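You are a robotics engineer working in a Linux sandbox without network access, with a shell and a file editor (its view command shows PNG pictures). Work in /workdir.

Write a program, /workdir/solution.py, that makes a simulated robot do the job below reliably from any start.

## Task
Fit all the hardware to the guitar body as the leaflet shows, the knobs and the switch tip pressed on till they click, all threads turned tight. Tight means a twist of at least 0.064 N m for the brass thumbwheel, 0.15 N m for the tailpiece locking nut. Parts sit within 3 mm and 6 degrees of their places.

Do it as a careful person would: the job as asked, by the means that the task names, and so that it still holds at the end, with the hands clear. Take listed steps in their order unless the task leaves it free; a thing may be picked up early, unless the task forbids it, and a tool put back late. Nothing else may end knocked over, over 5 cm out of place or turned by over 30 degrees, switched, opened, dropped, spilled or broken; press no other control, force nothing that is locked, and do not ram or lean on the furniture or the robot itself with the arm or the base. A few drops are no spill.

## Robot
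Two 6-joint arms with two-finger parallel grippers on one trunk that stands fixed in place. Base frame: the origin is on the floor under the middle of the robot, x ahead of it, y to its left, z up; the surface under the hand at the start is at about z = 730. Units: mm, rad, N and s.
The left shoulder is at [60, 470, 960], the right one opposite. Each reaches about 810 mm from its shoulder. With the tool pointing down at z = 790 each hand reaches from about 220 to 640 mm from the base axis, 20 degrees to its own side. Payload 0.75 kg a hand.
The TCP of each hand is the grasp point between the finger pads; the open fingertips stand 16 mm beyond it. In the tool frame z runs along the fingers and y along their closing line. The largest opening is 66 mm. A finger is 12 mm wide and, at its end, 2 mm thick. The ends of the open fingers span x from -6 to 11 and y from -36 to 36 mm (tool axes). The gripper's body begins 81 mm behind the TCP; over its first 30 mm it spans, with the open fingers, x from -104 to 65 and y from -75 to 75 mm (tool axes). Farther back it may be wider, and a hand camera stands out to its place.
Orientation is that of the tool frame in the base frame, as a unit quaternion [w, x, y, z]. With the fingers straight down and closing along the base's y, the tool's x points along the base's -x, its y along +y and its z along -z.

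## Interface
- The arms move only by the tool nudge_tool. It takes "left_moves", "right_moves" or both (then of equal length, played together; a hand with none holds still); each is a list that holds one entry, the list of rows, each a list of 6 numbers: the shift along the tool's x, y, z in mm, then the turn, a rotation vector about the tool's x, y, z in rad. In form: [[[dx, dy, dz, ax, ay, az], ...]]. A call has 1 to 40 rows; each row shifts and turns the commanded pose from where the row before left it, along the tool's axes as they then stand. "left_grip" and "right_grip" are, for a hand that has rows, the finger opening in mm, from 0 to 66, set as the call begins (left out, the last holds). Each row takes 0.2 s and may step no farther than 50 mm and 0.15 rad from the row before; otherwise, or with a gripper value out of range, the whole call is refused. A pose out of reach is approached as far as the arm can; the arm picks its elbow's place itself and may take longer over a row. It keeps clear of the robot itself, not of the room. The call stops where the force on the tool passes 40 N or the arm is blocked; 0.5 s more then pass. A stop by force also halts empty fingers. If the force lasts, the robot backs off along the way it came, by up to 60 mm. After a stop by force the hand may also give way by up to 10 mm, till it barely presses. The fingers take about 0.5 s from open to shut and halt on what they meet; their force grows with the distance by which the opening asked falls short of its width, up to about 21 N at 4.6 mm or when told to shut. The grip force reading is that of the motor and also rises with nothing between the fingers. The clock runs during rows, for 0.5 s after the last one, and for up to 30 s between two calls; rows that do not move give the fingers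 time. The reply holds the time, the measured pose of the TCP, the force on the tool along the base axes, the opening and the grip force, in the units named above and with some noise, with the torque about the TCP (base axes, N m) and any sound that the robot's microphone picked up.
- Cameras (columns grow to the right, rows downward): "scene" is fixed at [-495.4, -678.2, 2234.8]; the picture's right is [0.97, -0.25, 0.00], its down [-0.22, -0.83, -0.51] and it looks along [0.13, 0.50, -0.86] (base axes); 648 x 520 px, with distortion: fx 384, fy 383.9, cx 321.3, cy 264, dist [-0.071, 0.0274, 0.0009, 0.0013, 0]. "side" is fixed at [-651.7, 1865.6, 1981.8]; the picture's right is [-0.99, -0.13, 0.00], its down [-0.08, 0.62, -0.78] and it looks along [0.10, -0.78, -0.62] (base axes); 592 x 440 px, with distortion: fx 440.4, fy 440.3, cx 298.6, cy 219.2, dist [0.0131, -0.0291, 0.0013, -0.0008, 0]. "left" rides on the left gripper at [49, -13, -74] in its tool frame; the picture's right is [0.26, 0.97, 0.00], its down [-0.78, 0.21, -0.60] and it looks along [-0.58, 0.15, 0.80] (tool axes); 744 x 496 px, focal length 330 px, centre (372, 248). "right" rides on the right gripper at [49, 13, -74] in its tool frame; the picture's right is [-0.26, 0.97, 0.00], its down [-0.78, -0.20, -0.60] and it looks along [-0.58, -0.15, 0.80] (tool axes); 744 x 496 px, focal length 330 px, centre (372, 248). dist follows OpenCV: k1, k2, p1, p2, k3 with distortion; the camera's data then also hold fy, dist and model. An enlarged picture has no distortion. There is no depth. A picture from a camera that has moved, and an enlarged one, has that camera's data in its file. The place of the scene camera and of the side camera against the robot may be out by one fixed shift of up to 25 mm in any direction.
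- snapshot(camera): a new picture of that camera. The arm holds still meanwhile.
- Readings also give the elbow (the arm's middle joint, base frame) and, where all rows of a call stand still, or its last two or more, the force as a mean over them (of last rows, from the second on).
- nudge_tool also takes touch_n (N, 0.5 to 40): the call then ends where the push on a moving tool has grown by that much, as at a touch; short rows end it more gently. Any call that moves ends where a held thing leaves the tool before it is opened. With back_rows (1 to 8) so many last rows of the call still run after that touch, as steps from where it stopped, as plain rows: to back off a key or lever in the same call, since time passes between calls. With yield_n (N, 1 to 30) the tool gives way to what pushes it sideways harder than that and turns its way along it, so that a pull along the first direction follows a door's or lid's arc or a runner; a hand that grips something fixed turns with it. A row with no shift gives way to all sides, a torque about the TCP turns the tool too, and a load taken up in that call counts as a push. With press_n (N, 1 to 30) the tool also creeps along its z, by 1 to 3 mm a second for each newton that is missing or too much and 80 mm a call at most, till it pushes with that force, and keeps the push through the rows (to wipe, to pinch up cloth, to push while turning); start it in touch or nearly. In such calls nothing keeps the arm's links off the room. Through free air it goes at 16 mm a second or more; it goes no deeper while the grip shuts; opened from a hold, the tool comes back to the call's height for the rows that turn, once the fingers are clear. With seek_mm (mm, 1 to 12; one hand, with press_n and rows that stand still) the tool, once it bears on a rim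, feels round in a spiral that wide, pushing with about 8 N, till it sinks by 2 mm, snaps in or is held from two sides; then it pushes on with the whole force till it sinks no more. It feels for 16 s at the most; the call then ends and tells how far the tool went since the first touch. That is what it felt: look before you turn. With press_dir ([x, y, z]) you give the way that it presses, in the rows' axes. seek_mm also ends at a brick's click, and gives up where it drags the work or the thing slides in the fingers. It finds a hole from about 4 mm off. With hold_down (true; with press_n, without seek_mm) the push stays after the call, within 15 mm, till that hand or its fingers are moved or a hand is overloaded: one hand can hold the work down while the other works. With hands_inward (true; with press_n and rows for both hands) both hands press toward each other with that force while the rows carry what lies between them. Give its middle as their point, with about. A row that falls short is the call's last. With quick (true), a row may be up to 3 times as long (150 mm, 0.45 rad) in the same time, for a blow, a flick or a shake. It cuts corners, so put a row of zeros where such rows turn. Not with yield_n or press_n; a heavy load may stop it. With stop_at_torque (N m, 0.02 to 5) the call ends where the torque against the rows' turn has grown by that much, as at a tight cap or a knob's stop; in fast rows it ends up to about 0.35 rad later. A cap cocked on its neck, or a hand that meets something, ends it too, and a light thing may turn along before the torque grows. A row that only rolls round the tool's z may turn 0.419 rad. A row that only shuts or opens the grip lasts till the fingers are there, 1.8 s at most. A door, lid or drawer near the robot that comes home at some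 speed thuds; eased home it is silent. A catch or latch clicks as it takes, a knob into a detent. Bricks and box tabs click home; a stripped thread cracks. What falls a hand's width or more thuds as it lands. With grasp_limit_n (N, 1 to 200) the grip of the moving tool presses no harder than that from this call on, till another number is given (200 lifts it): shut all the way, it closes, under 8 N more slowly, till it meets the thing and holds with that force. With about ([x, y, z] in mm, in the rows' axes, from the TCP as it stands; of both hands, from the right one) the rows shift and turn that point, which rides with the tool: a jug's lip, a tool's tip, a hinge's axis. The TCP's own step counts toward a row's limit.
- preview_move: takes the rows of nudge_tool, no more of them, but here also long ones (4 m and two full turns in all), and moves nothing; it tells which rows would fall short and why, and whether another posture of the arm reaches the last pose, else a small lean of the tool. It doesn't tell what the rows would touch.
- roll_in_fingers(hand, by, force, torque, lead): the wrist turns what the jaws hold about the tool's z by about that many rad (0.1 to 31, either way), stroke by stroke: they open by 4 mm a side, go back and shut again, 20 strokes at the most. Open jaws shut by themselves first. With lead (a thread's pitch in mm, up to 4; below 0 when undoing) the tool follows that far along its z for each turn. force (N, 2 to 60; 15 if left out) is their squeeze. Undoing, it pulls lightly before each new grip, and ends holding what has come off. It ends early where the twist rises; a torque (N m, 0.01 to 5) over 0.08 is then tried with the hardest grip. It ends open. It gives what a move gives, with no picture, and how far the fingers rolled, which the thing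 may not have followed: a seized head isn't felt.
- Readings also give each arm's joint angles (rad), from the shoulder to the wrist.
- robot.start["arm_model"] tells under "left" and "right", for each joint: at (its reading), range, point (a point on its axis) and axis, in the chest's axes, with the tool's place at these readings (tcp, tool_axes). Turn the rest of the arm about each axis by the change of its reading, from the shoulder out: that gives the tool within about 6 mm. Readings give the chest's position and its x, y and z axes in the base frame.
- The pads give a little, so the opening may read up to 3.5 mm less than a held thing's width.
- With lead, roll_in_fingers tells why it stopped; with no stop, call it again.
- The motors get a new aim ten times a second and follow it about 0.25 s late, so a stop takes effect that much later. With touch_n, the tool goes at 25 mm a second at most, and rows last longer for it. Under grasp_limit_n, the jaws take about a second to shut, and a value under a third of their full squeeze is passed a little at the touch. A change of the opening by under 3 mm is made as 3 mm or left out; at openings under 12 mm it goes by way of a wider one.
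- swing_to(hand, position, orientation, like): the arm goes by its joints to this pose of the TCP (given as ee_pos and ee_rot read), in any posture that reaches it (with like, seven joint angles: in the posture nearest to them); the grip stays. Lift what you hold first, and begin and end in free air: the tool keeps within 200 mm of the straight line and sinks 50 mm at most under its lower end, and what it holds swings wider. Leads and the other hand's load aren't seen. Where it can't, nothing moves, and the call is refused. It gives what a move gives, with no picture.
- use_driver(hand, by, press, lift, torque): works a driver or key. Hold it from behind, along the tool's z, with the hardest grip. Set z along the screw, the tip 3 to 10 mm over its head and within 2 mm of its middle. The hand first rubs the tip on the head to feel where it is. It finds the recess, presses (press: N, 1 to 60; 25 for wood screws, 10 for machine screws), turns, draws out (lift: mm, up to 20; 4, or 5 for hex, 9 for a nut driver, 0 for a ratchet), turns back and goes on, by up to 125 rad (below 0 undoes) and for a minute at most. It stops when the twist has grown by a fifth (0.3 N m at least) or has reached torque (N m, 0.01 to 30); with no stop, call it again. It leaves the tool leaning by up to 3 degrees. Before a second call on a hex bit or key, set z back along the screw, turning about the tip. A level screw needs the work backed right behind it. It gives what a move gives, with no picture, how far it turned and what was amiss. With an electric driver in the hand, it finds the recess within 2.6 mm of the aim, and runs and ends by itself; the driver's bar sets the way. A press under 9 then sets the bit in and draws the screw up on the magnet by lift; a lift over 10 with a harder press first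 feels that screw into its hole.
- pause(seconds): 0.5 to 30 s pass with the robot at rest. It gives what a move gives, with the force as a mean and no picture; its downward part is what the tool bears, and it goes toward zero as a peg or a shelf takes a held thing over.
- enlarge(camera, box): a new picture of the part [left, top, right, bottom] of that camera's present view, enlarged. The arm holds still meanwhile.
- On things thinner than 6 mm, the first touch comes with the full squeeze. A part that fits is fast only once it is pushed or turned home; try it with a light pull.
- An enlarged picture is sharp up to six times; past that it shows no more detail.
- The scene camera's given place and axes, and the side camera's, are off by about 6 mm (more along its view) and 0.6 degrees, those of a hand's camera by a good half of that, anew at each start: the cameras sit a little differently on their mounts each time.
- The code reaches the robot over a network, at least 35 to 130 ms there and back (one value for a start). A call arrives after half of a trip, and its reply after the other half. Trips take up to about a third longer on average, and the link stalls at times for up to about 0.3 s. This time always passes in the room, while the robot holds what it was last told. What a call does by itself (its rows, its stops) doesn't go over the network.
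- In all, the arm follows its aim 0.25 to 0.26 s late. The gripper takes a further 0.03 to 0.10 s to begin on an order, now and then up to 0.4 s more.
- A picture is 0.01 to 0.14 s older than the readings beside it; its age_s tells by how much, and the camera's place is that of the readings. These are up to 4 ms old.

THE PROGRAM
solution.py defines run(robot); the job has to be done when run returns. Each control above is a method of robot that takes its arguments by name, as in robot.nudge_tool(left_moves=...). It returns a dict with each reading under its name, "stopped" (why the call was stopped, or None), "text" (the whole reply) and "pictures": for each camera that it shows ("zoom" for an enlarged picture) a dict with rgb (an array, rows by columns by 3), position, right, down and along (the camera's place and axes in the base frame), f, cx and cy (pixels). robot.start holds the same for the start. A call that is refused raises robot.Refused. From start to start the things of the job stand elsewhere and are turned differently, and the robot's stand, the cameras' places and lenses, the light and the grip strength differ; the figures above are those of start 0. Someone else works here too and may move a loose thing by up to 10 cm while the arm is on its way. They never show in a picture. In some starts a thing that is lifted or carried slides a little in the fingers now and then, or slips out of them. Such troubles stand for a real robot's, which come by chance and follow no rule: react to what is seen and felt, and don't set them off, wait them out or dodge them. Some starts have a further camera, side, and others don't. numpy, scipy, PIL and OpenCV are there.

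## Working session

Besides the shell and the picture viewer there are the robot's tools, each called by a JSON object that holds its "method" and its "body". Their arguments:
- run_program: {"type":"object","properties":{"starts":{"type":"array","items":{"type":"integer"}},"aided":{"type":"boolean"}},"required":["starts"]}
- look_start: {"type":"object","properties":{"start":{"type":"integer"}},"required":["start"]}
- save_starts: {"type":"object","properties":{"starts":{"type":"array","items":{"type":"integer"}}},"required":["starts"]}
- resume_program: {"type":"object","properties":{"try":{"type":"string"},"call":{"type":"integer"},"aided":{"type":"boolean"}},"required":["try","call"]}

Start 0 reads:
t: 0.0
left_ee_pos: [346.0, 235.0, 1001.2]
left_ee_rot: [-0.007, 0.001, 1.0, 0.007]
left_contact_force: [0.5, 0.0, 0.3]
left_wrist_torque: [-0.03, 0.0, -0.02]
left_gripper_width: 65.9
left_gripper_force: 0.0
left_joint angles: [0.688, 0.065, 0.0, 1.688, 0.0, 1.408, 0.686]
left_elbow: [120.9, 419.9, 1255.1]
right_ee_pos: [343.5, -75.4, 961.8]
right_ee_rot: [-0.006, -0.003, 1.0, -0.009]
right_contact_force: [-0.4, 0.0, -0.1]
right_wrist_torque: [0.02, -0.01, 0.05]
right_gripper_width: 65.9
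right_gripper_force: 0.1
right_joint angles: [0.948, 0.483, 0.0, 1.208, 0.0, 1.471, 0.942]
right_elbow: [171.9, -314.0, 1197.9]
chest position: [-0.0, -0.1, 960.1]
chest axes: [[1.0, 0.0, 0.0], [0.0, 1.0, 0.0], [0.0, 0.0, 1.0]]
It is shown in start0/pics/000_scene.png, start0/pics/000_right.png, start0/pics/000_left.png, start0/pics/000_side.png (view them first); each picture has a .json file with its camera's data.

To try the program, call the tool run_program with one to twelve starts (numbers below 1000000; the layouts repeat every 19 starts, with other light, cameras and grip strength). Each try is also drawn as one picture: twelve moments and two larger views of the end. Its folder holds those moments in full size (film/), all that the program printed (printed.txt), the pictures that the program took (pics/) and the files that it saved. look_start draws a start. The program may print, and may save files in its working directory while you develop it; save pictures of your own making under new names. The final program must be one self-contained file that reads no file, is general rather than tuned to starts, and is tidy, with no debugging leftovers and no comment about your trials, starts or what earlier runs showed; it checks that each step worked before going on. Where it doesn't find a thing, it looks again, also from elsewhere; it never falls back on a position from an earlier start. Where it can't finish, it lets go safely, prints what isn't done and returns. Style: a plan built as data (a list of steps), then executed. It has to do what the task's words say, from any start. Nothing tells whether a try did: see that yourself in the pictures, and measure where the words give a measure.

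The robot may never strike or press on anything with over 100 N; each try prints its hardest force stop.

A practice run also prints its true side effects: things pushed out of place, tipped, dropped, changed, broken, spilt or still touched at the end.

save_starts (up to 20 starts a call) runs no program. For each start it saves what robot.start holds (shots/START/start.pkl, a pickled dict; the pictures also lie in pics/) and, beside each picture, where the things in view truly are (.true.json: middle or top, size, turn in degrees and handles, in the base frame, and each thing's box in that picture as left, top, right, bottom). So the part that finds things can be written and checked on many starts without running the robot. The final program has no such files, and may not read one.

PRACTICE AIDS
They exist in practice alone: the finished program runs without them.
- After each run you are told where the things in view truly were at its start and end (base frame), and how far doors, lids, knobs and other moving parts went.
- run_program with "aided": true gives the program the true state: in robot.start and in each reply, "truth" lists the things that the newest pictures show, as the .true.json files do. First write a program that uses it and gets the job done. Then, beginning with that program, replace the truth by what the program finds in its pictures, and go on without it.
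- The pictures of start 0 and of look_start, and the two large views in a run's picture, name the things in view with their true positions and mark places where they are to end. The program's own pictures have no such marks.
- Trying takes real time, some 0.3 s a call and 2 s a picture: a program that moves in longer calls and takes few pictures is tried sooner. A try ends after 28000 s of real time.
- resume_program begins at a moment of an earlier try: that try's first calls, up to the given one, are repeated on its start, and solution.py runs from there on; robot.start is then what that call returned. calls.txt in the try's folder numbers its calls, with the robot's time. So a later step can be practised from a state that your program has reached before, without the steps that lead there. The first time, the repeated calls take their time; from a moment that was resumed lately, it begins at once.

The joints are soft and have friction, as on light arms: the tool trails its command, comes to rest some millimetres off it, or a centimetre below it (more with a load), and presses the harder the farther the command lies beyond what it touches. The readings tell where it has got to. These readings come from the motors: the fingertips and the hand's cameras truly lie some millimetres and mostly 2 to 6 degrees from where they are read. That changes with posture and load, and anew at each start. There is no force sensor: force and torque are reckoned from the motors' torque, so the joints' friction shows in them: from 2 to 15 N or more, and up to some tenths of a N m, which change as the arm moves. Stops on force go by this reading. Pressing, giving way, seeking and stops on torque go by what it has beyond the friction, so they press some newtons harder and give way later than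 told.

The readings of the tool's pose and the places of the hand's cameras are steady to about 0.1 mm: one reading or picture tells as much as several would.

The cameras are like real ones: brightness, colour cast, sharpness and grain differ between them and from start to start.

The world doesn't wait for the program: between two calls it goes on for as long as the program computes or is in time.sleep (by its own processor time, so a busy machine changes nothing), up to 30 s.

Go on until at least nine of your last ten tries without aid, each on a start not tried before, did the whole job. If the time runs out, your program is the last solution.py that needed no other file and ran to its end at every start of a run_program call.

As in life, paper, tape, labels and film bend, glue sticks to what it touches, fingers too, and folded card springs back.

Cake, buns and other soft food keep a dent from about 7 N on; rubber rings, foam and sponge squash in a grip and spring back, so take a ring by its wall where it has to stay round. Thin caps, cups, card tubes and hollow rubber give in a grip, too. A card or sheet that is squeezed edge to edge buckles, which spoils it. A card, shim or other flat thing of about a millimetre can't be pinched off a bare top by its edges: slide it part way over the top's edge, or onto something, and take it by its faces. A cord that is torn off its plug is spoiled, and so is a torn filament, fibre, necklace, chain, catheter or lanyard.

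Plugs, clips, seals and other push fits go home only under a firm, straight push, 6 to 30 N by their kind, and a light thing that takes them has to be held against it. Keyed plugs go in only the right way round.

```bash
cd /workdir; ls -laR . | head -60; cat start0/pics/*.json; nproc; free -g; python3 -c "import cv2, scipy, numpy, sys; print(cv2.__version__, scipy.__version__, numpy.__version__, sys.version)"
```

```text
.:
total 16
drwxr-xr-x  4 agent agent 4096 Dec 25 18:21 .
drwxr-xr-x 22 root  root  4096 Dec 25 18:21 ..
drwxr-xr-x  2 agent agent 4096 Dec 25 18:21 pics
drwxr-xr-x  3 agent agent 4096 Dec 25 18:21 start0

./pics:
total 8
drwxr-xr-x 2 agent agent 4096 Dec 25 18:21 .
drwxr-xr-x 4 agent agent 4096 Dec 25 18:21 ..

./start0:
total 12
drwxr-xr-x 3 agent agent 4096 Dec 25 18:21 .
drwxr-xr-x 4 agent agent 4096 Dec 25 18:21 ..
drwxr-xr-x 2 agent agent 4096 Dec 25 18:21 pics

./start0/pics:
total 1916
drwxr-xr-x 2 agent agent   4096 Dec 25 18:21 .
drwxr-xr-x 3 agent agent   4096 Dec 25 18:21 ..
-rw-r--r-- 1 agent agent    194 Jan  1  1970 000_left.json
-rw-r--r-- 1 agent agent 467464 Jan  1  1970 000_left.png
-rw-r--r-- 1 agent agent    198 Jan  1  1970 000_right.json
-rw-r--r-- 1 agent agent 561553 Jan  1  1970 000_right.png
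-rw-r--r-- 1 agent agent    275 Jan  1  1970 000_scene.json
-rw-r--r-- 1 agent agent 522796 Jan  1  1970 000_scene.png
-rw-r--r-- 1 agent agent    275 Jan  1  1970 000_side.json
-rw-r--r-- 1 agent agent 372814 Jan  1  1970 000_side.png
{"position": [298.3, 222.1, 1075.4], "right": [-0.2558, 0.9666, 0.0174], "down": [0.7858, 0.1973, 0.5862], "along": [0.5632, 0.1636, -0.81], "f": 330.5, "cx": 372.0, "cy": 248.0, "age_s": 0.119}{"position": [296.2, -61.5, 1035.8], "right": [0.2494, 0.9681, -0.0206], "down": [0.7849, -0.1897, 0.5899], "along": [0.5672, -0.1633, -0.8073], "f": 330.5, "cx": 372.0, "cy": 248.0, "age_s": 0.108}{"position": [-495.4, -678.2, 2234.8], "right": [0.9674, -0.2532, 0.0], "down": [-0.2171, -0.8296, -0.5144], "along": [0.1302, 0.4976, -0.8576], "f": 384.0, "cx": 321.3, "cy": 264.0, "fy": 383.9, "dist": [-0.071, 0.0274, 0.0009, 0.0013, 0], "model": "radial", "age_s": 0.107}{"position": [-651.7, 1865.6, 1981.8], "right": [-0.9921, -0.1252, 0.0], "down": [-0.0778, 0.6169, -0.7832], "along": [0.098, -0.777, -0.6218], "f": 440.4, "cx": 298.6, "cy": 219.2, "fy": 440.3, "dist": [0.0131, -0.0291, 0.0013, -0.0008, 0], "model": "radial", "age_s": 0.11}2
               total        used        free      shared  buff/cache   available
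Mem:               3           0           3           0           0           3
Swap:              0           0           0
4.12.0 1.16.1 2.3.5 3.13.15 (main, Aug  5 2026, 12:25:43) [GCC 15.3.0]
```

View /workdir/start0/pics/000_scene.png

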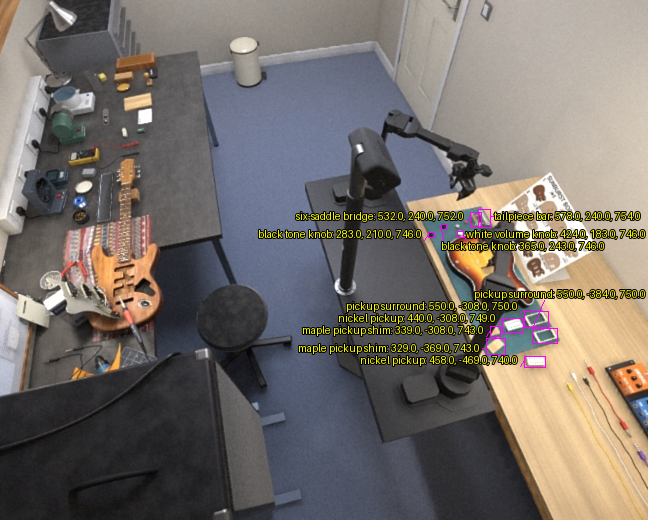

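View /workdir/start0/pics/000_right.png

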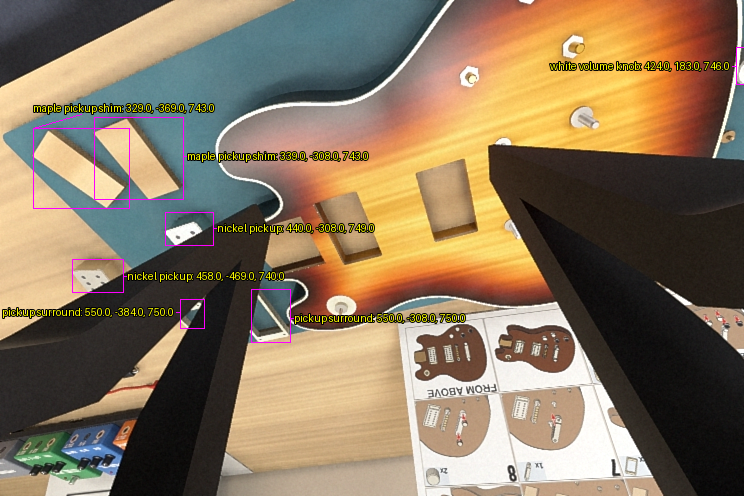

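View /workdir/start0/pics/000_left.png

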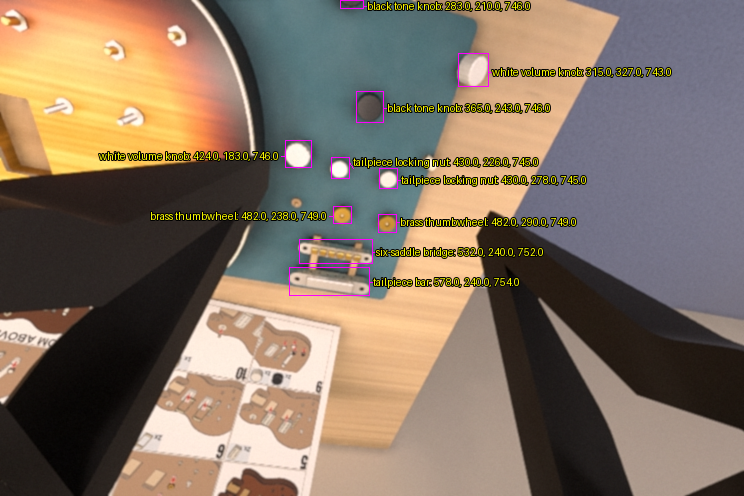

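View /workdir/start0/pics/000_side.png

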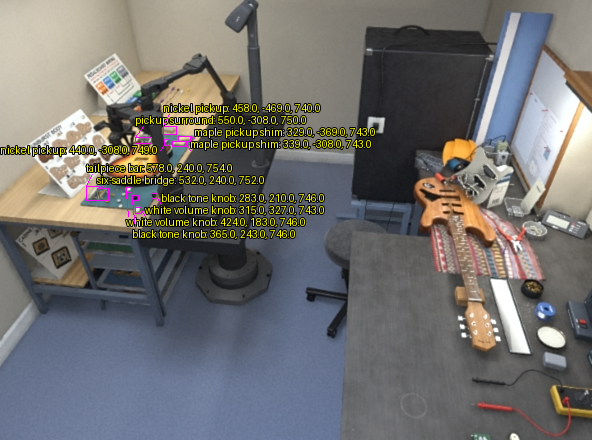

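{"method": "save_starts", "body": {"starts": [0,1,2,3,4,5,6,7,8,9,10,11,12,13,14,15,16,17,18]}}

```text
shots/0: start.pkl, pics/000_scene.true.json, pics/000_right.true.json, pics/000_left.true.json, pics/000_side.true.json
shots/1: start.pkl, pics/000_scene.true.json, pics/000_right.true.json, pics/000_left.true.json, pics/000_side.true.json
shots/2: start.pkl, pics/000_scene.true.json, pics/000_right.true.json, pics/000_left.true.json, pics/000_side.true.json
shots/3: start.pkl, pics/000_scene.true.json, pics/000_right.true.json, pics/000_left.true.json, pics/000_side.true.json
shots/4: start.pkl, pics/000_scene.true.json, pics/000_right.true.json, pics/000_left.true.json, pics/000_side.true.json
shots/5: start.pkl, pics/000_scene.true.json, pics/000_right.true.json, pics/000_left.true.json, pics/000_side.true.json
shots/6: start.pkl, pics/000_scene.true.json, pics/000_right.true.json, pics/000_left.true.json, pics/000_side.true.json
shots/7: start.pkl, pics/000_scene.true.json, pics/000_right.true.json, pics/000_left.true.json, pics/000_side.true.json
shots/8: start.pkl, pics/000_scene.true.json, pics/000_right.true.json, pics/000_left.true.json, pics/000_side.true.json
shots/9: start.pkl, pics/000_scene.true.json, pics/000_right.true.json, pics/000_left.true.json, pics/000_side.true.json
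shots/10: start.pkl, pics/000_scene.true.json, pics/000_right.true.json, pics/000_left.true.json, pics/000_side.true.json
shots/11: start.pkl, pics/000_scene.true.json, pics/000_right.true.json, pics/000_left.true.json, pics/000_side.true.json
shots/12: start.pkl, pics/000_scene.true.json, pics/000_right.true.json, pics/000_left.true.json, pics/000_side.true.json
shots/13: start.pkl, pics/000_scene.true.json, pics/000_right.true.json, pics/000_left.true.json, pics/000_side.true.json
shots/14: start.pkl, pics/000_scene.true.json, pics/000_right.true.json, pics/000_left.true.json, pics/000_side.true.json
shots/15: start.pkl, pics/000_scene.true.json, pics/000_right.true.json, pics/000_left.true.json, pics/000_side.true.json
shots/16: start.pkl, pics/000_scene.true.json, pics/000_right.true.json, pics/000_left.true.json, pics/000_side.true.json
shots/17: start.pkl, pics/000_scene.true.json, pics/000_right.true.json, pics/000_left.true.json, pics/000_side.true.json
shots/18: start.pkl, pics/000_scene.true.json, pics/000_right.true.json, pics/000_left.true.json, pics/000_side.true.json
```

```bash
cd /workdir; ls shots/0 shots/0/pics; for f in shots/0/pics/*.true.json; do echo $f; cat $f; echo; done; python3 -c "
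import pickle
s=pickle.load(open('shots/0/start.pkl','rb'))
for k,v in s.items():
    if k=='pictures':
        for c,p in v.items(): print(c,{a:(b.shape if a=='rgb' else b) for a,b in p.items()})
    else: print(k,repr(v))
"
```

```text
shots/0:
pics
start.pkl

shots/0/pics:
000_left.json
000_left.png
000_left.true.json
000_right.json
000_right.png
000_right.true.json
000_scene.json
000_scene.png
000_scene.true.json
000_side.json
000_side.png
000_side.true.json
shots/0/pics/000_left.true.json
{"time_s": 0.0, "things": [{"name": "maple pickup shim", "centre": [339.0, -308.0, 743.0], "size": [37.0, 69.0, 8.0], "yaw": -90.0, "tilt": 0, "foot_top_z": [739.0, 747.0]}, {"name": "nickel pickup", "centre": [440.0, -308.0, 749.0], "size": [38.0, 70.0, 20.0], "yaw": -90.0, "tilt": 0, "foot_top_z": [739.0, 759.0]}, {"name": "pickup surround", "centre": [550.0, -308.0, 750.0], "size": [46.0, 90.0, 8.0], "yaw": -90.0, "tilt": 0, "foot_top_z": [746.0, 754.0]}, {"name": "maple pickup shim", "centre": [329.0, -369.0, 743.0], "size": [37.0, 69.0, 8.0], "yaw": -70.0, "tilt": 0, "foot_top_z": [739.0, 747.0]}, {"name": "nickel pickup", "centre": [458.0, -469.0, 740.0], "size": [38.0, 70.0, 20.0], "yaw": -104.0, "tilt": 0, "foot_top_z": [730.0, 750.0]}, {"name": "pickup surround", "centre": [550.0, -384.0, 750.0], "size": [46.0, 90.0, 8.0], "yaw": -90.0, "tilt": 0, "foot_top_z": [746.0, 754.0]}, {"name": "six-saddle bridge", "centre": [532.0, 240.0, 752.0], "size": [14.0, 88.0, 13.0], "yaw": 0.0, "tilt": 0, "foot_top_z": [746.0, 759.0], "box": [299, 239, 372, 263]}, {"name": "tailpiece bar", "centre": [578.0, 240.0, 754.0], "size": [19.0, 101.0, 16.0], "yaw": 0.0, "tilt": 0, "foot_top_z": [746.0, 762.0], "box": [289, 267, 369, 295]}, {"name": "brass thumbwheel", "centre": [482.0, 290.0, 749.0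], "size": [20.0, 20.0, 6.0], "yaw": 90.0, "tilt": 0, "foot_top_z": [746.0, 752.0], "box": [378, 214, 396, 232]}, {"name": "tailpiece locking nut", "centre": [430.0, 278.0, 745.0], "size": [18.0, 18.0, 12.0], "yaw": 90.0, "tilt": 0, "foot_top_z": [739.0, 751.0], "box": [379, 168, 397, 188]}, {"name": "brass thumbwheel", "centre": [482.0, 238.0, 749.0], "size": [20.0, 20.0, 6.0], "yaw": 90.0, "tilt": 0, "foot_top_z": [746.0, 752.0], "box": [333, 206, 351, 223]}, {"name": "tailpiece locking nut", "centre": [430.0, 226.0, 745.0], "size": [18.0, 18.0, 12.0], "yaw": 90.0, "tilt": 0, "foot_top_z": [739.0, 751.0], "box": [331, 157, 349, 178]}, {"name": "white volume knob", "centre": [315.0, 327.0, 743.0], "size": [24.0, 24.0, 14.0], "yaw": -38.0, "tilt": 37, "foot_top_z": [727.0, 758.0], "box": [458, 53, 488, 86]}, {"name": "white volume knob", "centre": [424.0, 183.0, 746.0], "size": [24.0, 24.0, 14.0], "yaw": 122.0, "tilt": 0, "foot_top_z": [739.0, 753.0], "box": [285, 140, 311, 167]}, {"name": "black tone knob", "centre": [365.0, 243.0, 746.0], "size": [24.0, 24.0, 14.0], "yaw": 148.0, "tilt": 0, "foot_top_z": [739.0, 753.0], "box": [356, 91, 383, 122]}, {"name": "black tone knob", "centre": [283.0, 210.0, 746.0], "size": [24.0, 24.0, 14.0], "yaw": -105.0, "tilt": 0, "foot_top_z": [739.0, 753.0], "box": [340, 0, 363, 8]}]}
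shots/0/pics/000_right.true.json
{"time_s": 0.0, "things": [{"name": "maple pickup shim", "centre": [339.0, -308.0, 743.0], "size": [37.0, 69.0, 8.0], "yaw": -90.0, "tilt": 0, "foot_top_z": [739.0, 747.0], "box": [94, 117, 183, 199]}, {"name": "nickel pickup", "centre": [440.0, -308.0, 749.0], "size": [38.0, 70.0, 20.0], "yaw": -90.0, "tilt": 0, "foot_top_z": [739.0, 759.0], "box": [165, 212, 213, 245]}, {"name": "pickup surround", "centre": [550.0, -308.0, 750.0], "size": [46.0, 90.0, 8.0], "yaw": -90.0, "tilt": 0, "foot_top_z": [746.0, 754.0], "box": [251, 289, 290, 342]}, {"name": "maple pickup shim", "centre": [329.0, -369.0, 743.0], "size": [37.0, 69.0, 8.0], "yaw": -70.0, "tilt": 0, "foot_top_z": [739.0, 747.0], "box": [33, 128, 129, 208]}, {"name": "nickel pickup", "centre": [458.0, -469.0, 740.0], "size": [38.0, 70.0, 20.0], "yaw": -104.0, "tilt": 0, "foot_top_z": [730.0, 750.0], "box": [72, 259, 123, 292]}, {"name": "pickup surround", "centre": [550.0, -384.0, 750.0], "size": [46.0, 90.0, 8.0], "yaw": -90.0, "tilt": 0, "foot_top_z": [746.0, 754.0], "box": [180, 299, 204, 328]}, {"name": "six-saddle bridge", "centre": [532.0, 240.0, 752.0], "size": [14.0, 88.0, 13.0], "yaw": 0.0, "tilt": 0, "foot_top_z": [746.0, 759.0]}, {"name": "tailpiece bar", "centre": [578.0, 240.0, 754.0], "size": [19.0, 101.0, 16.0], "yaw": 0.0, "tilt": 0, "foot_top_z": [746.0, 762.0]}, {"name": "brass thumbwheel", "centre": [482.0, 290.0, 749.0], "size": [20.0, 20.0, 6.0], "yaw": 90.0, "tilt": 0, "foot_top_z": [746.0, 752.0]}, {"name": "tailpiece locking nut", "centre": [430.0, 278.0, 745.0], "size": [18.0, 18.0, 12.0], "yaw": 90.0, "tilt": 0, "foot_top_z": [739.0, 751.0]}, {"name": "brass thumbwheel", "centre": [482.0, 238.0, 749.0], "size": [20.0, 20.0, 6.0], "yaw": 90.0, "tilt": 0, "foot_top_z":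 [746.0, 752.0]}, {"name": "tailpiece locking nut", "centre": [430.0, 226.0, 745.0], "size": [18.0, 18.0, 12.0], "yaw": 90.0, "tilt": 0, "foot_top_z": [739.0, 751.0]}, {"name": "white volume knob", "centre": [315.0, 327.0, 743.0], "size": [24.0, 24.0, 14.0], "yaw": -38.0, "tilt": 37, "foot_top_z": [727.0, 758.0]}, {"name": "white volume knob", "centre": [424.0, 183.0, 746.0], "size": [24.0, 24.0, 14.0], "yaw": 122.0, "tilt": 0, "foot_top_z": [739.0, 753.0], "box": [736, 47, 744, 84]}, {"name": "black tone knob", "centre": [365.0, 243.0, 746.0], "size": [24.0, 24.0, 14.0], "yaw": 148.0, "tilt": 0, "foot_top_z": [739.0, 753.0]}, {"name": "black tone knob", "centre": [283.0, 210.0, 746.0], "size": [24.0, 24.0, 14.0], "yaw": -105.0, "tilt": 0, "foot_top_z": [739.0, 753.0]}]}
shots/0/pics/000_scene.true.json
{"time_s": 0.0, "things": [{"name": "maple pickup shim", "centre": [339.0, -308.0, 743.0], "size": [37.0, 69.0, 8.0], "yaw": -90.0, "tilt": 0, "foot_top_z": [739.0, 747.0], "box": [490, 326, 500, 336]}, {"name": "nickel pickup", "centre": [440.0, -308.0, 749.0], "size": [38.0, 70.0, 20.0], "yaw": -90.0, "tilt": 0, "foot_top_z": [739.0, 759.0], "box": [502, 318, 523, 332]}, {"name": "pickup surround", "centre": [550.0, -308.0, 750.0], "size": [46.0, 90.0, 8.0], "yaw": -90.0, "tilt": 0, "foot_top_z": [746.0, 754.0], "box": [524, 311, 548, 327]}, {"name": "maple pickup shim", "centre": [329.0, -369.0, 743.0], "size": [37.0, 69.0, 8.0], "yaw": -70.0, "tilt": 0, "foot_top_z": [739.0, 747.0], "box": [486, 338, 505, 354]}, {"name": "nickel pickup", "centre": [458.0, -469.0, 740.0], "size": [38.0, 70.0, 20.0], "yaw": -104.0, "tilt": 0, "foot_top_z": [730.0, 750.0], "box": [524, 356, 545, 367]}, {"name": "pickup surround", "centre": [550.0, -384.0, 750.0], "size": [46.0, 90.0, 8.0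], "yaw": -90.0, "tilt": 0, "foot_top_z": [746.0, 754.0], "box": [532, 328, 557, 343]}, {"name": "six-saddle bridge", "centre": [532.0, 240.0, 752.0], "size": [14.0, 88.0, 13.0], "yaw": 0.0, "tilt": 0, "foot_top_z": [746.0, 759.0], "box": [470, 212, 481, 227]}, {"name": "tailpiece bar", "centre": [578.0, 240.0, 754.0], "size": [19.0, 101.0, 16.0], "yaw": 0.0, "tilt": 0, "foot_top_z": [746.0, 762.0], "box": [478, 209, 490, 227]}, {"name": "brass thumbwheel", "centre": [482.0, 290.0, 749.0], "size": [20.0, 20.0, 6.0], "yaw": 90.0, "tilt": 0, "foot_top_z": [746.0, 752.0]}, {"name": "tailpiece locking nut", "centre": [430.0, 278.0, 745.0], "size": [18.0, 18.0, 12.0], "yaw": 90.0, "tilt": 0, "foot_top_z": [739.0, 751.0]}, {"name": "brass thumbwheel", "centre": [482.0, 238.0, 749.0], "size": [20.0, 20.0, 6.0], "yaw": 90.0, "tilt": 0, "foot_top_z": [746.0, 752.0]}, {"name": "tailpiece locking nut", "centre": [430.0, 226.0, 745.0], "size": [18.0, 18.0, 12.0], "yaw": 90.0, "tilt": 0, "foot_top_z": [739.0, 751.0]}, {"name": "white volume knob", "centre": [315.0, 327.0, 743.0], "size": [24.0, 24.0, 14.0], "yaw": -38.0, "tilt": 37, "foot_top_z": [727.0, 758.0]}, {"name": "white volume knob", "centre": [424.0, 183.0, 746.0], "size": [24.0, 24.0, 14.0], "yaw": 122.0, "tilt": 0, "foot_top_z": [739.0, 753.0], "box": [457, 231, 463, 237]}, {"name": "black tone knob", "centre": [365.0, 243.0, 746.0], "size": [24.0, 24.0, 14.0], "yaw": 148.0, "tilt": 0, "foot_top_z": [739.0, 753.0], "box": [441, 224, 446, 229]}, {"name": "black tone knob", "centre": [283.0, 210.0, 746.0], "size": [24.0, 24.0, 14.0], "yaw": -105.0, "tilt": 0, "foot_top_z": [739.0, 753.0], "box": [428, 232, 434, 237]}]}
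shots/0/pics/000_side.true.json
{"time_s": 0.0, "things": [{"name": "maple pickup shim", "centre": [339.0, -308.0, 743.0], "size": [37.0, 69.0, 8.0], "yaw": -90.0, "tilt": 0, "foot_top_z": [739.0, 747.0], "box": [172, 141, 186, 146]}, {"name": "nickel pickup", "centre": [440.0, -308.0, 749.0], "size": [38.0, 70.0, 20.0], "yaw": -90.0, "tilt": 0, "foot_top_z": [739.0, 759.0], "box": [164, 139, 169, 145]}, {"name": "pickup surround", "centre": [550.0, -308.0, 750.0], "size": [46.0, 90.0, 8.0], "yaw": -90.0, "tilt": 0, "foot_top_z": [746.0, 754.0], "box": [135, 137, 151, 143]}, {"name": "maple pickup shim", "centre": [329.0, -369.0, 743.0], "size": [37.0, 69.0, 8.0], "yaw": -70.0, "tilt": 0, "foot_top_z": [739.0, 747.0], "box": [178, 136, 190, 141]}, {"name": "nickel pickup", "centre": [458.0, -469.0, 740.0], "size": [38.0, 70.0, 20.0], "yaw": -104.0, "tilt": 0, "foot_top_z": [730.0, 750.0], "box": [163, 126, 176, 134]}, {"name": "pickup surround", "centre": [550.0, -384.0, 750.0], "size": [46.0, 90.0, 8.0], "yaw": -90.0, "tilt": 0, "foot_top_z": [746.0, 754.0]}, {"name": "six-saddle bridge", "centre": [532.0, 240.0, 752.0], "size": [14.0, 88.0, 13.0], "yaw": 0.0, "tilt": 0, "foot_top_z": [746.0, 759.0], "box": [97, 188, 108, 200]}, {"name": "tailpiece bar", "centre": [578.0, 240.0, 754.0], "size": [19.0, 101.0, 16.0], "yaw": 0.0, "tilt": 0, "foot_top_z": [746.0, 762.0], "box": [86, 186, 99, 200]}, {"name": "brass thumbwheel", "centre": [482.0, 290.0, 749.0], "size": [20.0, 20.0, 6.0], "yaw": 90.0, "tilt": 0, "foot_top_z": [746.0, 752.0]}, {"name": "tailpiece locking nut", "centre": [430.0, 278.0, 745.0], "size": [18.0, 18.0, 12.0], "yaw": 90.0, "tilt": 0, "foot_top_z": [739.0, 751.0]}, {"name": "brass thumbwheel", "centre": [482.0, 238.0, 749.0], "size": [20.0, 20.0, 6.0],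 "yaw": 90.0, "tilt": 0, "foot_top_z": [746.0, 752.0]}, {"name": "tailpiece locking nut", "centre": [430.0, 226.0, 745.0], "size": [18.0, 18.0, 12.0], "yaw": 90.0, "tilt": 0, "foot_top_z": [739.0, 751.0]}, {"name": "white volume knob", "centre": [315.0, 327.0, 743.0], "size": [24.0, 24.0, 14.0], "yaw": -38.0, "tilt": 37, "foot_top_z": [727.0, 758.0], "box": [135, 207, 141, 213]}, {"name": "white volume knob", "centre": [424.0, 183.0, 746.0], "size": [24.0, 24.0, 14.0], "yaw": 122.0, "tilt": 0, "foot_top_z": [739.0, 753.0], "box": [126, 187, 131, 192]}, {"name": "black tone knob", "centre": [365.0, 243.0, 746.0], "size": [24.0, 24.0, 14.0], "yaw": 148.0, "tilt": 0, "foot_top_z": [739.0, 753.0], "box": [132, 195, 138, 200]}, {"name": "black tone knob", "centre": [283.0, 210.0, 746.0], "size": [24.0, 24.0, 14.0], "yaw": -105.0, "tilt": 0, "foot_top_z": [739.0, 753.0], "box": [151, 193, 157, 198]}]}
stopped None
text 't: 0.0\nleft_ee_pos: [346.0, 235.0, 1001.2]\nleft_ee_rot: [-0.007, 0.001, 1.0, 0.007]\nleft_contact_force: [0.5, 0.0, 0.3]\nleft_wrist_torque: [-0.03, 0.0, -0.02]\nleft_gripper_width: 65.9\nleft_gripper_force: 0.0\nleft_joint angles: [0.688, 0.065, 0.0, 1.688, 0.0, 1.408, 0.686]\nleft_elbow: [120.9, 419.9, 1255.1]\nright_ee_pos: [343.5, -75.4, 961.8]\nright_ee_rot: [-0.006, -0.003, 1.0, -0.009]\nright_contact_force: [-0.4, 0.0, -0.1]\nright_wrist_torque: [0.02, -0.01, 0.05]\nright_gripper_width: 65.9\nright_gripper_force: 0.1\nright_joint angles: [0.948, 0.483, 0.0, 1.208, 0.0, 1.471, 0.942]\nright_elbow: [171.9, -314.0, 1197.9]\nchest position: [-0.0, -0.1, 960.1]\nchest axes: [[1.0, 0.0, 0.0], [0.0, 1.0, 0.0], [0.0, 0.0, 1.0]]'
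t 0.0
left_ee_pos [346.0, 235.0, 1001.2]
left_ee_rot [-0.007, 0.001, 1.0, 0.007]
left_contact_force [0.5, 0.0, 0.3]
left_wrist_torque [-0.03, 0.0, -0.02]
left_gripper_width 65.9
left_gripper_force 0.0
left_joint angles [0.688, 0.065, 0.0, 1.688, 0.0, 1.408, 0.686]
left_elbow [120.9, 419.9, 1255.1]
right_ee_pos [343.5, -75.4, 961.8]
right_ee_rot [-0.006, -0.003, 1.0, -0.009]
right_contact_force [-0.4, 0.0, -0.1]
right_wrist_torque [0.02, -0.01, 0.05]
right_gripper_width 65.9
right_gripper_force 0.1
right_joint angles [0.948, 0.483, 0.0, 1.208, 0.0, 1.471, 0.942]
right_elbow [171.9, -314.0, 1197.9]
chest position [-0.0, -0.1, 960.1]
chest axes [[1.0, 0.0, 0.0], [0.0, 1.0, 0.0], [0.0, 0.0, 1.0]]
scene {'position': array([-495.4, -678.2, 2234.8]), 'right': array([ 0.9674, -0.2532,  0.    ]), 'down': array([-0.2171, -0.8296, -0.5144]), 'along': array([ 0.1302,  0.4976, -0.8576]), 'f': 384.0, 'cx': 321.3, 'cy': 264.0, 'fy': 383.9, 'dist': array([-0.071 ,  0.0274,  0.0009,  0.0013,  0.    ]), 'model': 'radial', 'age_s': 0.107, 'rgb': (520, 648, 3)}
right {'position': array([ 296.2,  -61.5, 1035.8]), 'right': array([ 0.2494,  0.9681, -0.0206]), 'down': array([ 0.7849, -0.1897,  0.5899]), 'along': array([ 0.5672, -0.1633, -0.8073]), 'f': 330.5, 'cx': 372.0, 'cy': 248.0, 'age_s': 0.108, 'rgb': (496, 744, 3)}
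left {'position': array([ 298.3,  222.1, 1075.4]), 'right': array([-0.2558,  0.9666,  0.0174]), 'down': array([0.7858, 0.1973, 0.5862]), 'along': array([ 0.5632,  0.1636, -0.81  ]), 'f': 330.5, 'cx': 372.0, 'cy': 248.0, 'age_s': 0.119, 'rgb': (496, 744, 3)}
side {'position': array([-651.7, 1865.6, 1981.8]), 'right': array([-0.9921, -0.1252,  0.    ]), 'down': array([-0.0778,  0.6169, -0.7832]), 'along': array([ 0.098 , -0.777 , -0.6218]), 'f': 440.4, 'cx': 298.6, 'cy': 219.2, 'fy': 440.3, 'dist': array([ 0.0131, -0.0291,  0.0013, -0.0008,  0.    ]), 'model': 'radial', 'age_s': 0.11, 'rgb': (440, 592, 3)}
arm_model {'left': {'at': [0.68783, 0.06528, 0.0, 1.68826, -0.00035, 1.40866, 0.68609], 'range': [[-3.05433, 3.05433], [-1.81514, 1.22173], [0.0, 0.0], [0.03491, 3.10669], [-3.05433, 3.05433], [-1.8326, 2.19911], [-3.05433, 3.05433]], 'point': [[60.0, 470.0, -48.0], [60.0, 470.0, 0.0], [60.0, 470.0, 0.0], [121.0, 419.9, 295.5], [273.0, 295.0, 259.2], [349.0, 232.6, 241.0], [347.3, 234.0, 136.3]], 'axis': [[0.0, 0.0, -1.0], [0.6349, 0.7726, 0.0], [0.0, 0.0, 0.0], [0.6349, 0.7726, 0.0], [-0.7598, 0.6243, 0.1816], [0.6349, 0.7726, 0.0003], [0.0156, -0.0132, 0.9998]], 'slides': [False, False, False, False, False, False, False], 'tcp': [345.9, 235.2, 41.3], 'tool_axes': [[-0.9999, 0.0009, 0.0148], [0.0011, 0.9999, 0.0132], [-0.0148, 0.0132, -0.9998]]}, 'right': {'at': [0.94789, 0.48415, 0.0, 1.20847, -0.00087, 1.47079, 0.94161], 'range': [[-3.05433, 3.05433], [-1.81514, 1.22173], [0.0, 0.0], [0.03491, 3.10669], [-3.05433, 3.05433], [-1.8326, 2.19911], [-3.05433, 3.05433]], 'point': [[60.0, -470.0, -48.1], [60.0, -470.0, 0.0], [60.0, -470.0, 0.0], [172.2, -313.8, 237.8], [288.0, -152.5, 213.5], [345.9, -71.9, 201.4], [344.6, -73.8, 96.7]], 'axis': [[0.0, 0.0, 1.0], [-0.8122, 0.5833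, 0.0], [0.0, 0.0, 0.0], [-0.8122, 0.5833, 0.0], [0.579, 0.8062, -0.1215], [-0.8123, 0.5833, -0.0008], [-0.0121, -0.0182, -0.9998]], 'slides': [False, False, False, False, False, False, False], 'tcp': [343.6, -75.5, 1.7], 'tool_axes': [[-0.9999, -0.0055, 0.0114], [-0.0057, 0.9998, -0.0181], [-0.0113, -0.0182, -0.9998]]}}
```

{"method": "look_start", "body": {"start": 1}}

```text
t: 0.0
left_ee_pos: [388.8, 454.6, 1078.1]
left_ee_rot: [-0.009, 0.0, 1.0, 0.002]
left_contact_force: [0.0, 0.1, 0.2]
left_wrist_torque: [-0.03, 0.03, 0.04]
left_gripper_width: 65.9
left_gripper_force: 0.2
left_joint angles: [0.047, -0.086, 0.0, 1.611, -0.002, 1.637, 0.047]
left_elbow: [92.8, 468.1, 1264.0]
right_ee_pos: [285.9, -32.1, 1052.5]
right_ee_rot: [-0.006, -0.003, 1.0, -0.01]
right_contact_force: [0.0, 1.3, -1.1]
right_wrist_torque: [0.01, -0.05, 0.01]
right_gripper_width: 65.9
right_gripper_force: 0.1
right_joint angles: [1.094, 0.536, 0.0, 0.817, 0.002, 1.813, 1.087]
right_elbow: [154.1, -288.1, 1187.2]
chest position: [-0.2, -0.0, 959.9]
chest axes: [[1.0, 0.0, 0.0], [0.0, 1.0, 0.0], [0.0, 0.0, 1.0]]
pictures: runs/002_start1/pics/000_scene.png, runs/002_start1/pics/000_right.png, runs/002_start1/pics/000_left.png, runs/002_start1/pics/000_side.png
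```

```bash
cd /workdir; python3 -c "
import json,pickle
for s in range(19):
    t=json.load(open(f'shots/{s}/pics/000_scene.true.json'))
    st=pickle.load(open(f'shots/{s}/start.pkl','rb'))
    print('start',s, st['left_ee_pos'], st['right_ee_pos'], list(st['pictures']), st['pictures']['left']['f'], st['pictures']['left']['rgb'].shape)
    for k in t['things']:
        print('   ',k['name'][:14].ljust(14),k['centre'],k['yaw'],k['tilt'], k['size'] if s<3 else '')
" | head -150
```

```text
start 0 [346.0, 235.0, 1001.2] [343.5, -75.4, 961.8] ['scene', 'right', 'left', 'side'] 330.5 (496, 744, 3)
    maple pickup s [339.0, -308.0, 743.0] -90.0 0 [37.0, 69.0, 8.0]
    nickel pickup  [440.0, -308.0, 749.0] -90.0 0 [38.0, 70.0, 20.0]
    pickup surroun [550.0, -308.0, 750.0] -90.0 0 [46.0, 90.0, 8.0]
    maple pickup s [329.0, -369.0, 743.0] -70.0 0 [37.0, 69.0, 8.0]
    nickel pickup  [458.0, -469.0, 740.0] -104.0 0 [38.0, 70.0, 20.0]
    pickup surroun [550.0, -384.0, 750.0] -90.0 0 [46.0, 90.0, 8.0]
    six-saddle bri [532.0, 240.0, 752.0] 0.0 0 [14.0, 88.0, 13.0]
    tailpiece bar  [578.0, 240.0, 754.0] 0.0 0 [19.0, 101.0, 16.0]
    brass thumbwhe [482.0, 290.0, 749.0] 90.0 0 [20.0, 20.0, 6.0]
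    tailpiece lock [430.0, 278.0, 745.0] 90.0 0 [18.0, 18.0, 12.0]
    brass thumbwhe [482.0, 238.0, 749.0] 90.0 0 [20.0, 20.0, 6.0]
    tailpiece lock [430.0, 226.0, 745.0] 90.0 0 [18.0, 18.0, 12.0]
    white volume k [315.0, 327.0, 743.0] -38.0 37 [24.0, 24.0, 14.0]
    white volume k [424.0, 183.0, 746.0] 122.0 0 [24.0, 24.0, 14.0]
    black tone kno [365.0, 243.0, 746.0] 148.0 0 [24.0, 24.0, 14.0]
    black tone kno [283.0, 210.0, 746.0] -105.0 0 [24.0, 24.0, 14.0]
start 1 [388.8, 454.6, 1078.1] [285.9, -32.1, 1052.5] ['scene', 'right', 'left', 'side'] 330.5 (496, 744, 3)
    maple pickup s [339.0, -208.0, 743.0] -90.0 0 [37.0, 69.0, 8.0]
    nickel pickup  [451.0, -226.0, 749.0] 95.0 0 [38.0, 70.0, 20.0]
    pickup surroun [550.0, -208.0, 750.0] -90.0 0 [46.0, 90.0, 8.0]
    maple pickup s [293.0, -288.0, 743.0] -62.0 0 [37.0, 69.0, 8.0]
    nickel pickup  [438.0, -310.0, 749.0] -170.0 0 [38.0, 70.0, 20.0]
    pickup surroun [550.0, -284.0, 750.0] -90.0 0 [46.0, 90.0, 8.0]
    six-saddle bri [532.0, 340.0, 752.0] 0.0 0 [14.0, 88.0, 13.0]
    tailpiece bar  [578.0, 340.0, 754.0] 0.0 0 [19.0, 101.0, 16.0]
    brass thumbwhe [482.0, 390.0, 749.0] 90.0 0 [20.0, 20.0, 6.0]
    tailpiece lock [430.0, 419.0, 745.0] -149.0 0 [18.0, 18.0, 12.0]
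    brass thumbwhe [482.0, 338.0, 749.0] 90.0 0 [20.0, 20.0, 6.0]
    tailpiece lock [430.0, 326.0, 745.0] 90.0 0 [18.0, 18.0, 12.0]
    white volume k [382.0, 401.0, 746.0] -45.0 0 [24.0, 24.0, 14.0]
    white volume k [291.0, 302.0, 746.0] 179.0 0 [24.0, 24.0, 14.0]
    black tone kno [269.0, 230.0, 742.0] 148.0 27 [24.0, 24.0, 14.0]
    black tone kno [491.0, 438.0, 737.0] -24.0 0 [24.0, 24.0, 14.0]
start 2 [371.6, 270.3, 1072.8] [276.6, -81.1, 1068.0] ['scene', 'right', 'left', 'side'] 330.5 (496, 744, 3)
    maple pickup s [389.0, -258.0, 743.0] -90.0 0 [37.0, 69.0, 8.0]
    nickel pickup  [490.0, -258.0, 749.0] -90.0 0 [38.0, 70.0, 20.0]
    pickup surroun [600.0, -258.0, 750.0] -90.0 0 [46.0, 90.0, 8.0]
    maple pickup s [321.0, -371.0, 740.0] 0.0 20 [37.0, 69.0, 8.0]
    nickel pickup  [508.0, -362.0, 749.0] -147.0 0 [38.0, 70.0, 20.0]
    pickup surroun [600.0, -334.0, 750.0] -90.0 0 [46.0, 90.0, 8.0]
    six-saddle bri [582.0, 290.0, 752.0] 0.0 0 [14.0, 88.0, 13.0]
    tailpiece bar  [628.0, 290.0, 754.0] 0.0 0 [19.0, 101.0, 16.0]
    brass thumbwhe [532.0, 340.0, 749.0] 90.0 0 [20.0, 20.0, 6.0]
    tailpiece lock [480.0, 328.0, 745.0] 90.0 0 [18.0, 18.0, 12.0]
    brass thumbwhe [532.0, 288.0, 749.0] 90.0 0 [20.0, 20.0, 6.0]
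    tailpiece lock [480.0, 276.0, 745.0] 90.0 0 [18.0, 18.0, 12.0]
    white volume k [418.0, 381.0, 742.0] 102.0 26 [24.0, 24.0, 14.0]
    white volume k [437.0, 330.0, 746.0] -62.0 0 [24.0, 24.0, 14.0]
    black tone kno [373.0, 250.0, 746.0] -141.0 0 [24.0, 24.0, 14.0]
    black tone kno [425.0, 230.0, 746.0] -85.0 0 [24.0, 24.0, 14.0]
start 3 [364.4, 204.9, 1004.4] [340.7, -91.2, 1020.9] ['scene', 'right', 'left', 'side'] 330.5 (496, 744, 3)
    maple pickup s [419.0, -261.0, 743.0] 122.0 0 
    nickel pickup  [540.0, -258.0, 749.0] -90.0 0 
    pickup surroun [650.0, -258.0, 750.0] -90.0 0 
    maple pickup s [428.0, -351.0, 743.0] -32.0 0 
    nickel pickup  [540.0, -334.0, 749.0] -90.0 0 
    pickup surroun [650.0, -334.0, 750.0] -90.0 0 
    six-saddle bri [632.0, 290.0, 752.0] 0.0 0 
    tailpiece bar  [678.0, 290.0, 754.0] 0.0 0 
    brass thumbwhe [582.0, 340.0, 749.0] 90.0 0 
    tailpiece lock [530.0, 328.0, 745.0] 90.0 0 
    brass thumbwhe [582.0, 288.0, 749.0] 90.0 0 
    tailpiece lock [530.0, 276.0, 745.0] 90.0 0 
    white volume k [369.0, 193.0, 742.0] -102.0 28 
    white volume k [420.0, 255.0, 746.0] -18.0 0 
    black tone kno [472.0, 234.0, 746.0] 132.0 0 
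    switch tip     [610.0, 397.0, 735.0] 149.0 90 
start 4 [376.8, 435.5, 1025.4] [350.2, -14.4, 960.1] ['scene', 'right', 'left', 'side'] 330.5 (496, 744, 3)
    maple pickup s [301.0, -184.0, 743.0] -90.0 0 
    nickel pickup  [440.0, -208.0, 749.0] -90.0 0 
    pickup surroun [550.0, -208.0, 750.0] -90.0 0 
    maple pickup s [308.0, -297.0, 743.0] 113.0 0 
    nickel pickup  [444.0, -308.0, 749.0] 150.0 0 
    pickup surroun [550.0, -284.0, 750.0] -90.0 0 
    six-saddle bri [532.0, 340.0, 752.0] 0.0 0 
    tailpiece bar  [578.0, 340.0, 754.0] 0.0 0 
    brass thumbwhe [482.0, 390.0, 749.0] 90.0 0 
    tailpiece lock [444.0, 363.0, 745.0] 44.0 0 
    tailpiece lock [430.0, 326.0, 745.0] 90.0 0 
    white volume k [366.0, 418.0, 746.0] 95.0 0 
    white volume k [376.0, 366.0, 746.0] -66.0 0 
    black tone kno [264.0, 427.0, 737.0] 8.0 0 
    sunburst guita [449.0, 50.0, 771.0] -90.0 0 
    teal job board [444.0, 50.0, 740.0] -90.0 0 
start 5 [350.7, 227.4, 991.9] [275.6, -86.8, 1049.8] ['scene', 'right', 'left', 'side'] 330.5 (496, 744, 3)
    maple pickup s [389.0, -308.0, 743.0] -90.0 0 
    nickel pickup  [490.0, -308.0, 749.0] -90.0 0 
    pickup surroun [600.0, -308.0, 750.0] -90.0 0 
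    maple pickup s [339.0, -414.0, 743.0] 78.0 0 
    nickel pickup  [628.0, -453.0, 740.0] -93.0 0 
    pickup surroun [600.0, -384.0, 750.0] -90.0 0 
    six-saddle bri [582.0, 240.0, 752.0] 0.0 0 
    tailpiece bar  [628.0, 240.0, 754.0] 0.0 0 
    brass thumbwhe [532.0, 290.0, 749.0] 90.0 0 
    tailpiece lock [484.0, 335.0, 739.0] -1.0 90 
    brass thumbwhe [532.0, 238.0, 749.0] 90.0 0 
    tailpiece lock [480.0, 226.0, 745.0] 90.0 0 
    white volume k [331.0, 310.0, 746.0] -176.0 0 
    white volume k [403.0, 286.0, 746.0] 119.0 0 
    black tone kno [414.0, 336.0, 737.0] -79.0 0 
    black tone kno [334.0, 218.0, 746.0] 56.0 0 
start 6 [374.8, 274.5, 1014.5] [350.0, -20.2, 960.2] ['scene', 'right', 'left', 'side'] 330.5 (496, 744, 3)
    maple pickup s [358.0, -273.0, 743.0] 16.0 0 
    nickel pickup  [453.0, -260.0, 749.0] -63.0 0 
    pickup surroun [550.0, -258.0, 750.0] -90.0 0 
    maple pickup s [351.0, -361.0, 743.0] -126.0 0 
    nickel pickup  [451.0, -388.0, 745.0] 88.0 16 
    pickup surroun [550.0, -334.0, 750.0] -90.0 0 
    six-saddle bri [532.0, 290.0, 752.0] 0.0 0 
    tailpiece bar  [578.0, 290.0, 754.0] 0.0 0 
    brass thumbwhe [482.0, 340.0, 749.0] 90.0 0 
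    tailpiece lock [443.0, 332.0, 745.0] -150.0 0 
    brass thumbwhe [482.0, 288.0, 749.0] 90.0 0 
    tailpiece lock [430.0, 276.0, 745.0] 90.0 0 
    white volume k [302.0, 340.0, 746.0] 71.0 0 
    white volume k [269.0, 215.0, 742.0] -98.0 27 
    black tone kno [480.0, 388.0, 737.0] 93.0 0 
    black tone kno [373.0, 388.0, 737.0] 63.0 0 
start 7 [386.1, 389.2, 1007.6] [286.6, -20.2, 1040.9] ['scene', 'right', 'left', 'side'] 330.5 (496, 744, 3)
    maple pickup s [451.0, -140.0, 743.0] 79.0 0 
    nickel pickup  [460.0, -302.0, 740.0] -82.0 0 
    pickup surroun [550.0, -158.0, 750.0] -90.0 0 
    maple pickup s [339.0, -188.0, 743.0] 170.0 0 
    nickel pickup  [440.0, -234.0, 749.0] -90.0 0 
    pickup surroun [550.0, -234.0, 750.0] -90.0 0 
    six-saddle bri [532.0, 390.0, 752.0] 0.0 0 
    tailpiece bar  [578.0, 390.0, 754.0] 0.0 0 
    brass thumbwhe [482.0, 440.0, 749.0] 90.0 0 
    tailpiece lock [440.0, 486.0, 739.0] 2.0 90 
    brass thumbwhe [482.0, 388.0, 749.0] 90.0 0 
    tailpiece lock [430.0, 405.0, 745.0] 69.0 0 
    white volume k [371.0, 336.0, 746.0] -138.0 0 
    white volume k [285.0, 399.0, 746.0] 143.0 0 
    black tone kno [270.0, 154.0, 742.0] -17.0 31 
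    black tone kno [317.0, 329.0, 746.0] 69.0 0 
start 8 [366.4, 200.9, 1039.3] [349.3, -39.9, 1000.4] ['scene', 'right', 'left', 'side'] 330.5 (496, 744, 3)
    maple pickup s [439.0, -258.0, 743.0] -90.0 0 
    nickel pickup  [540.0, -258.0, 749.0] -90.0 0 
    pickup surroun [650.0, -258.0, 750.0] -90.0 0 
    maple pickup s [386.0, -360.0, 743.0] -157.0 0 
    nickel pickup  [540.0, -334.0, 749.0] -90.0 0 
    pickup surroun [650.0, -334.0, 750.0] -90.0 0 
    six-saddle bri [632.0, 290.0, 752.0] 0.0 0 
    tailpiece bar  [678.0, 290.0, 754.0] 0.0 0 
    brass thumbwhe [582.0, 340.0, 749.0] 90.0 0 
    tailpiece lock [530.0, 328.0, 745.0] 90.0 0 
    brass thumbwhe [582.0, 288.0, 749.0] 90.0 0 
    tailpiece lock [530.0, 276.0, 745.0] 90.0 0 
    white volume k [420.0, 337.0, 746.0] -123.0 0 Exception ignored on flushing sys.stdout:
BrokenPipeError: [Errno 32] Broken pipe
```

```bash
cd /workdir; python3 -c "
import cv2,numpy as np
for name,cam in (('L','left'),('R','right')):
  for k,rng in enumerate((range(0,9),range(9,18))):
    ims=[cv2.resize(cv2.imread(f'shots/{s}/pics/000_{cam}.png'),(620,413),interpolation=cv2.INTER_AREA) for s in rng]
    cv2.imwrite(f'pics/m{name}{k}.png',np.vstack([np.hstack(ims[i*3:i*3+3]) for i in range(3)]))
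"
```

```text
(no output)
```

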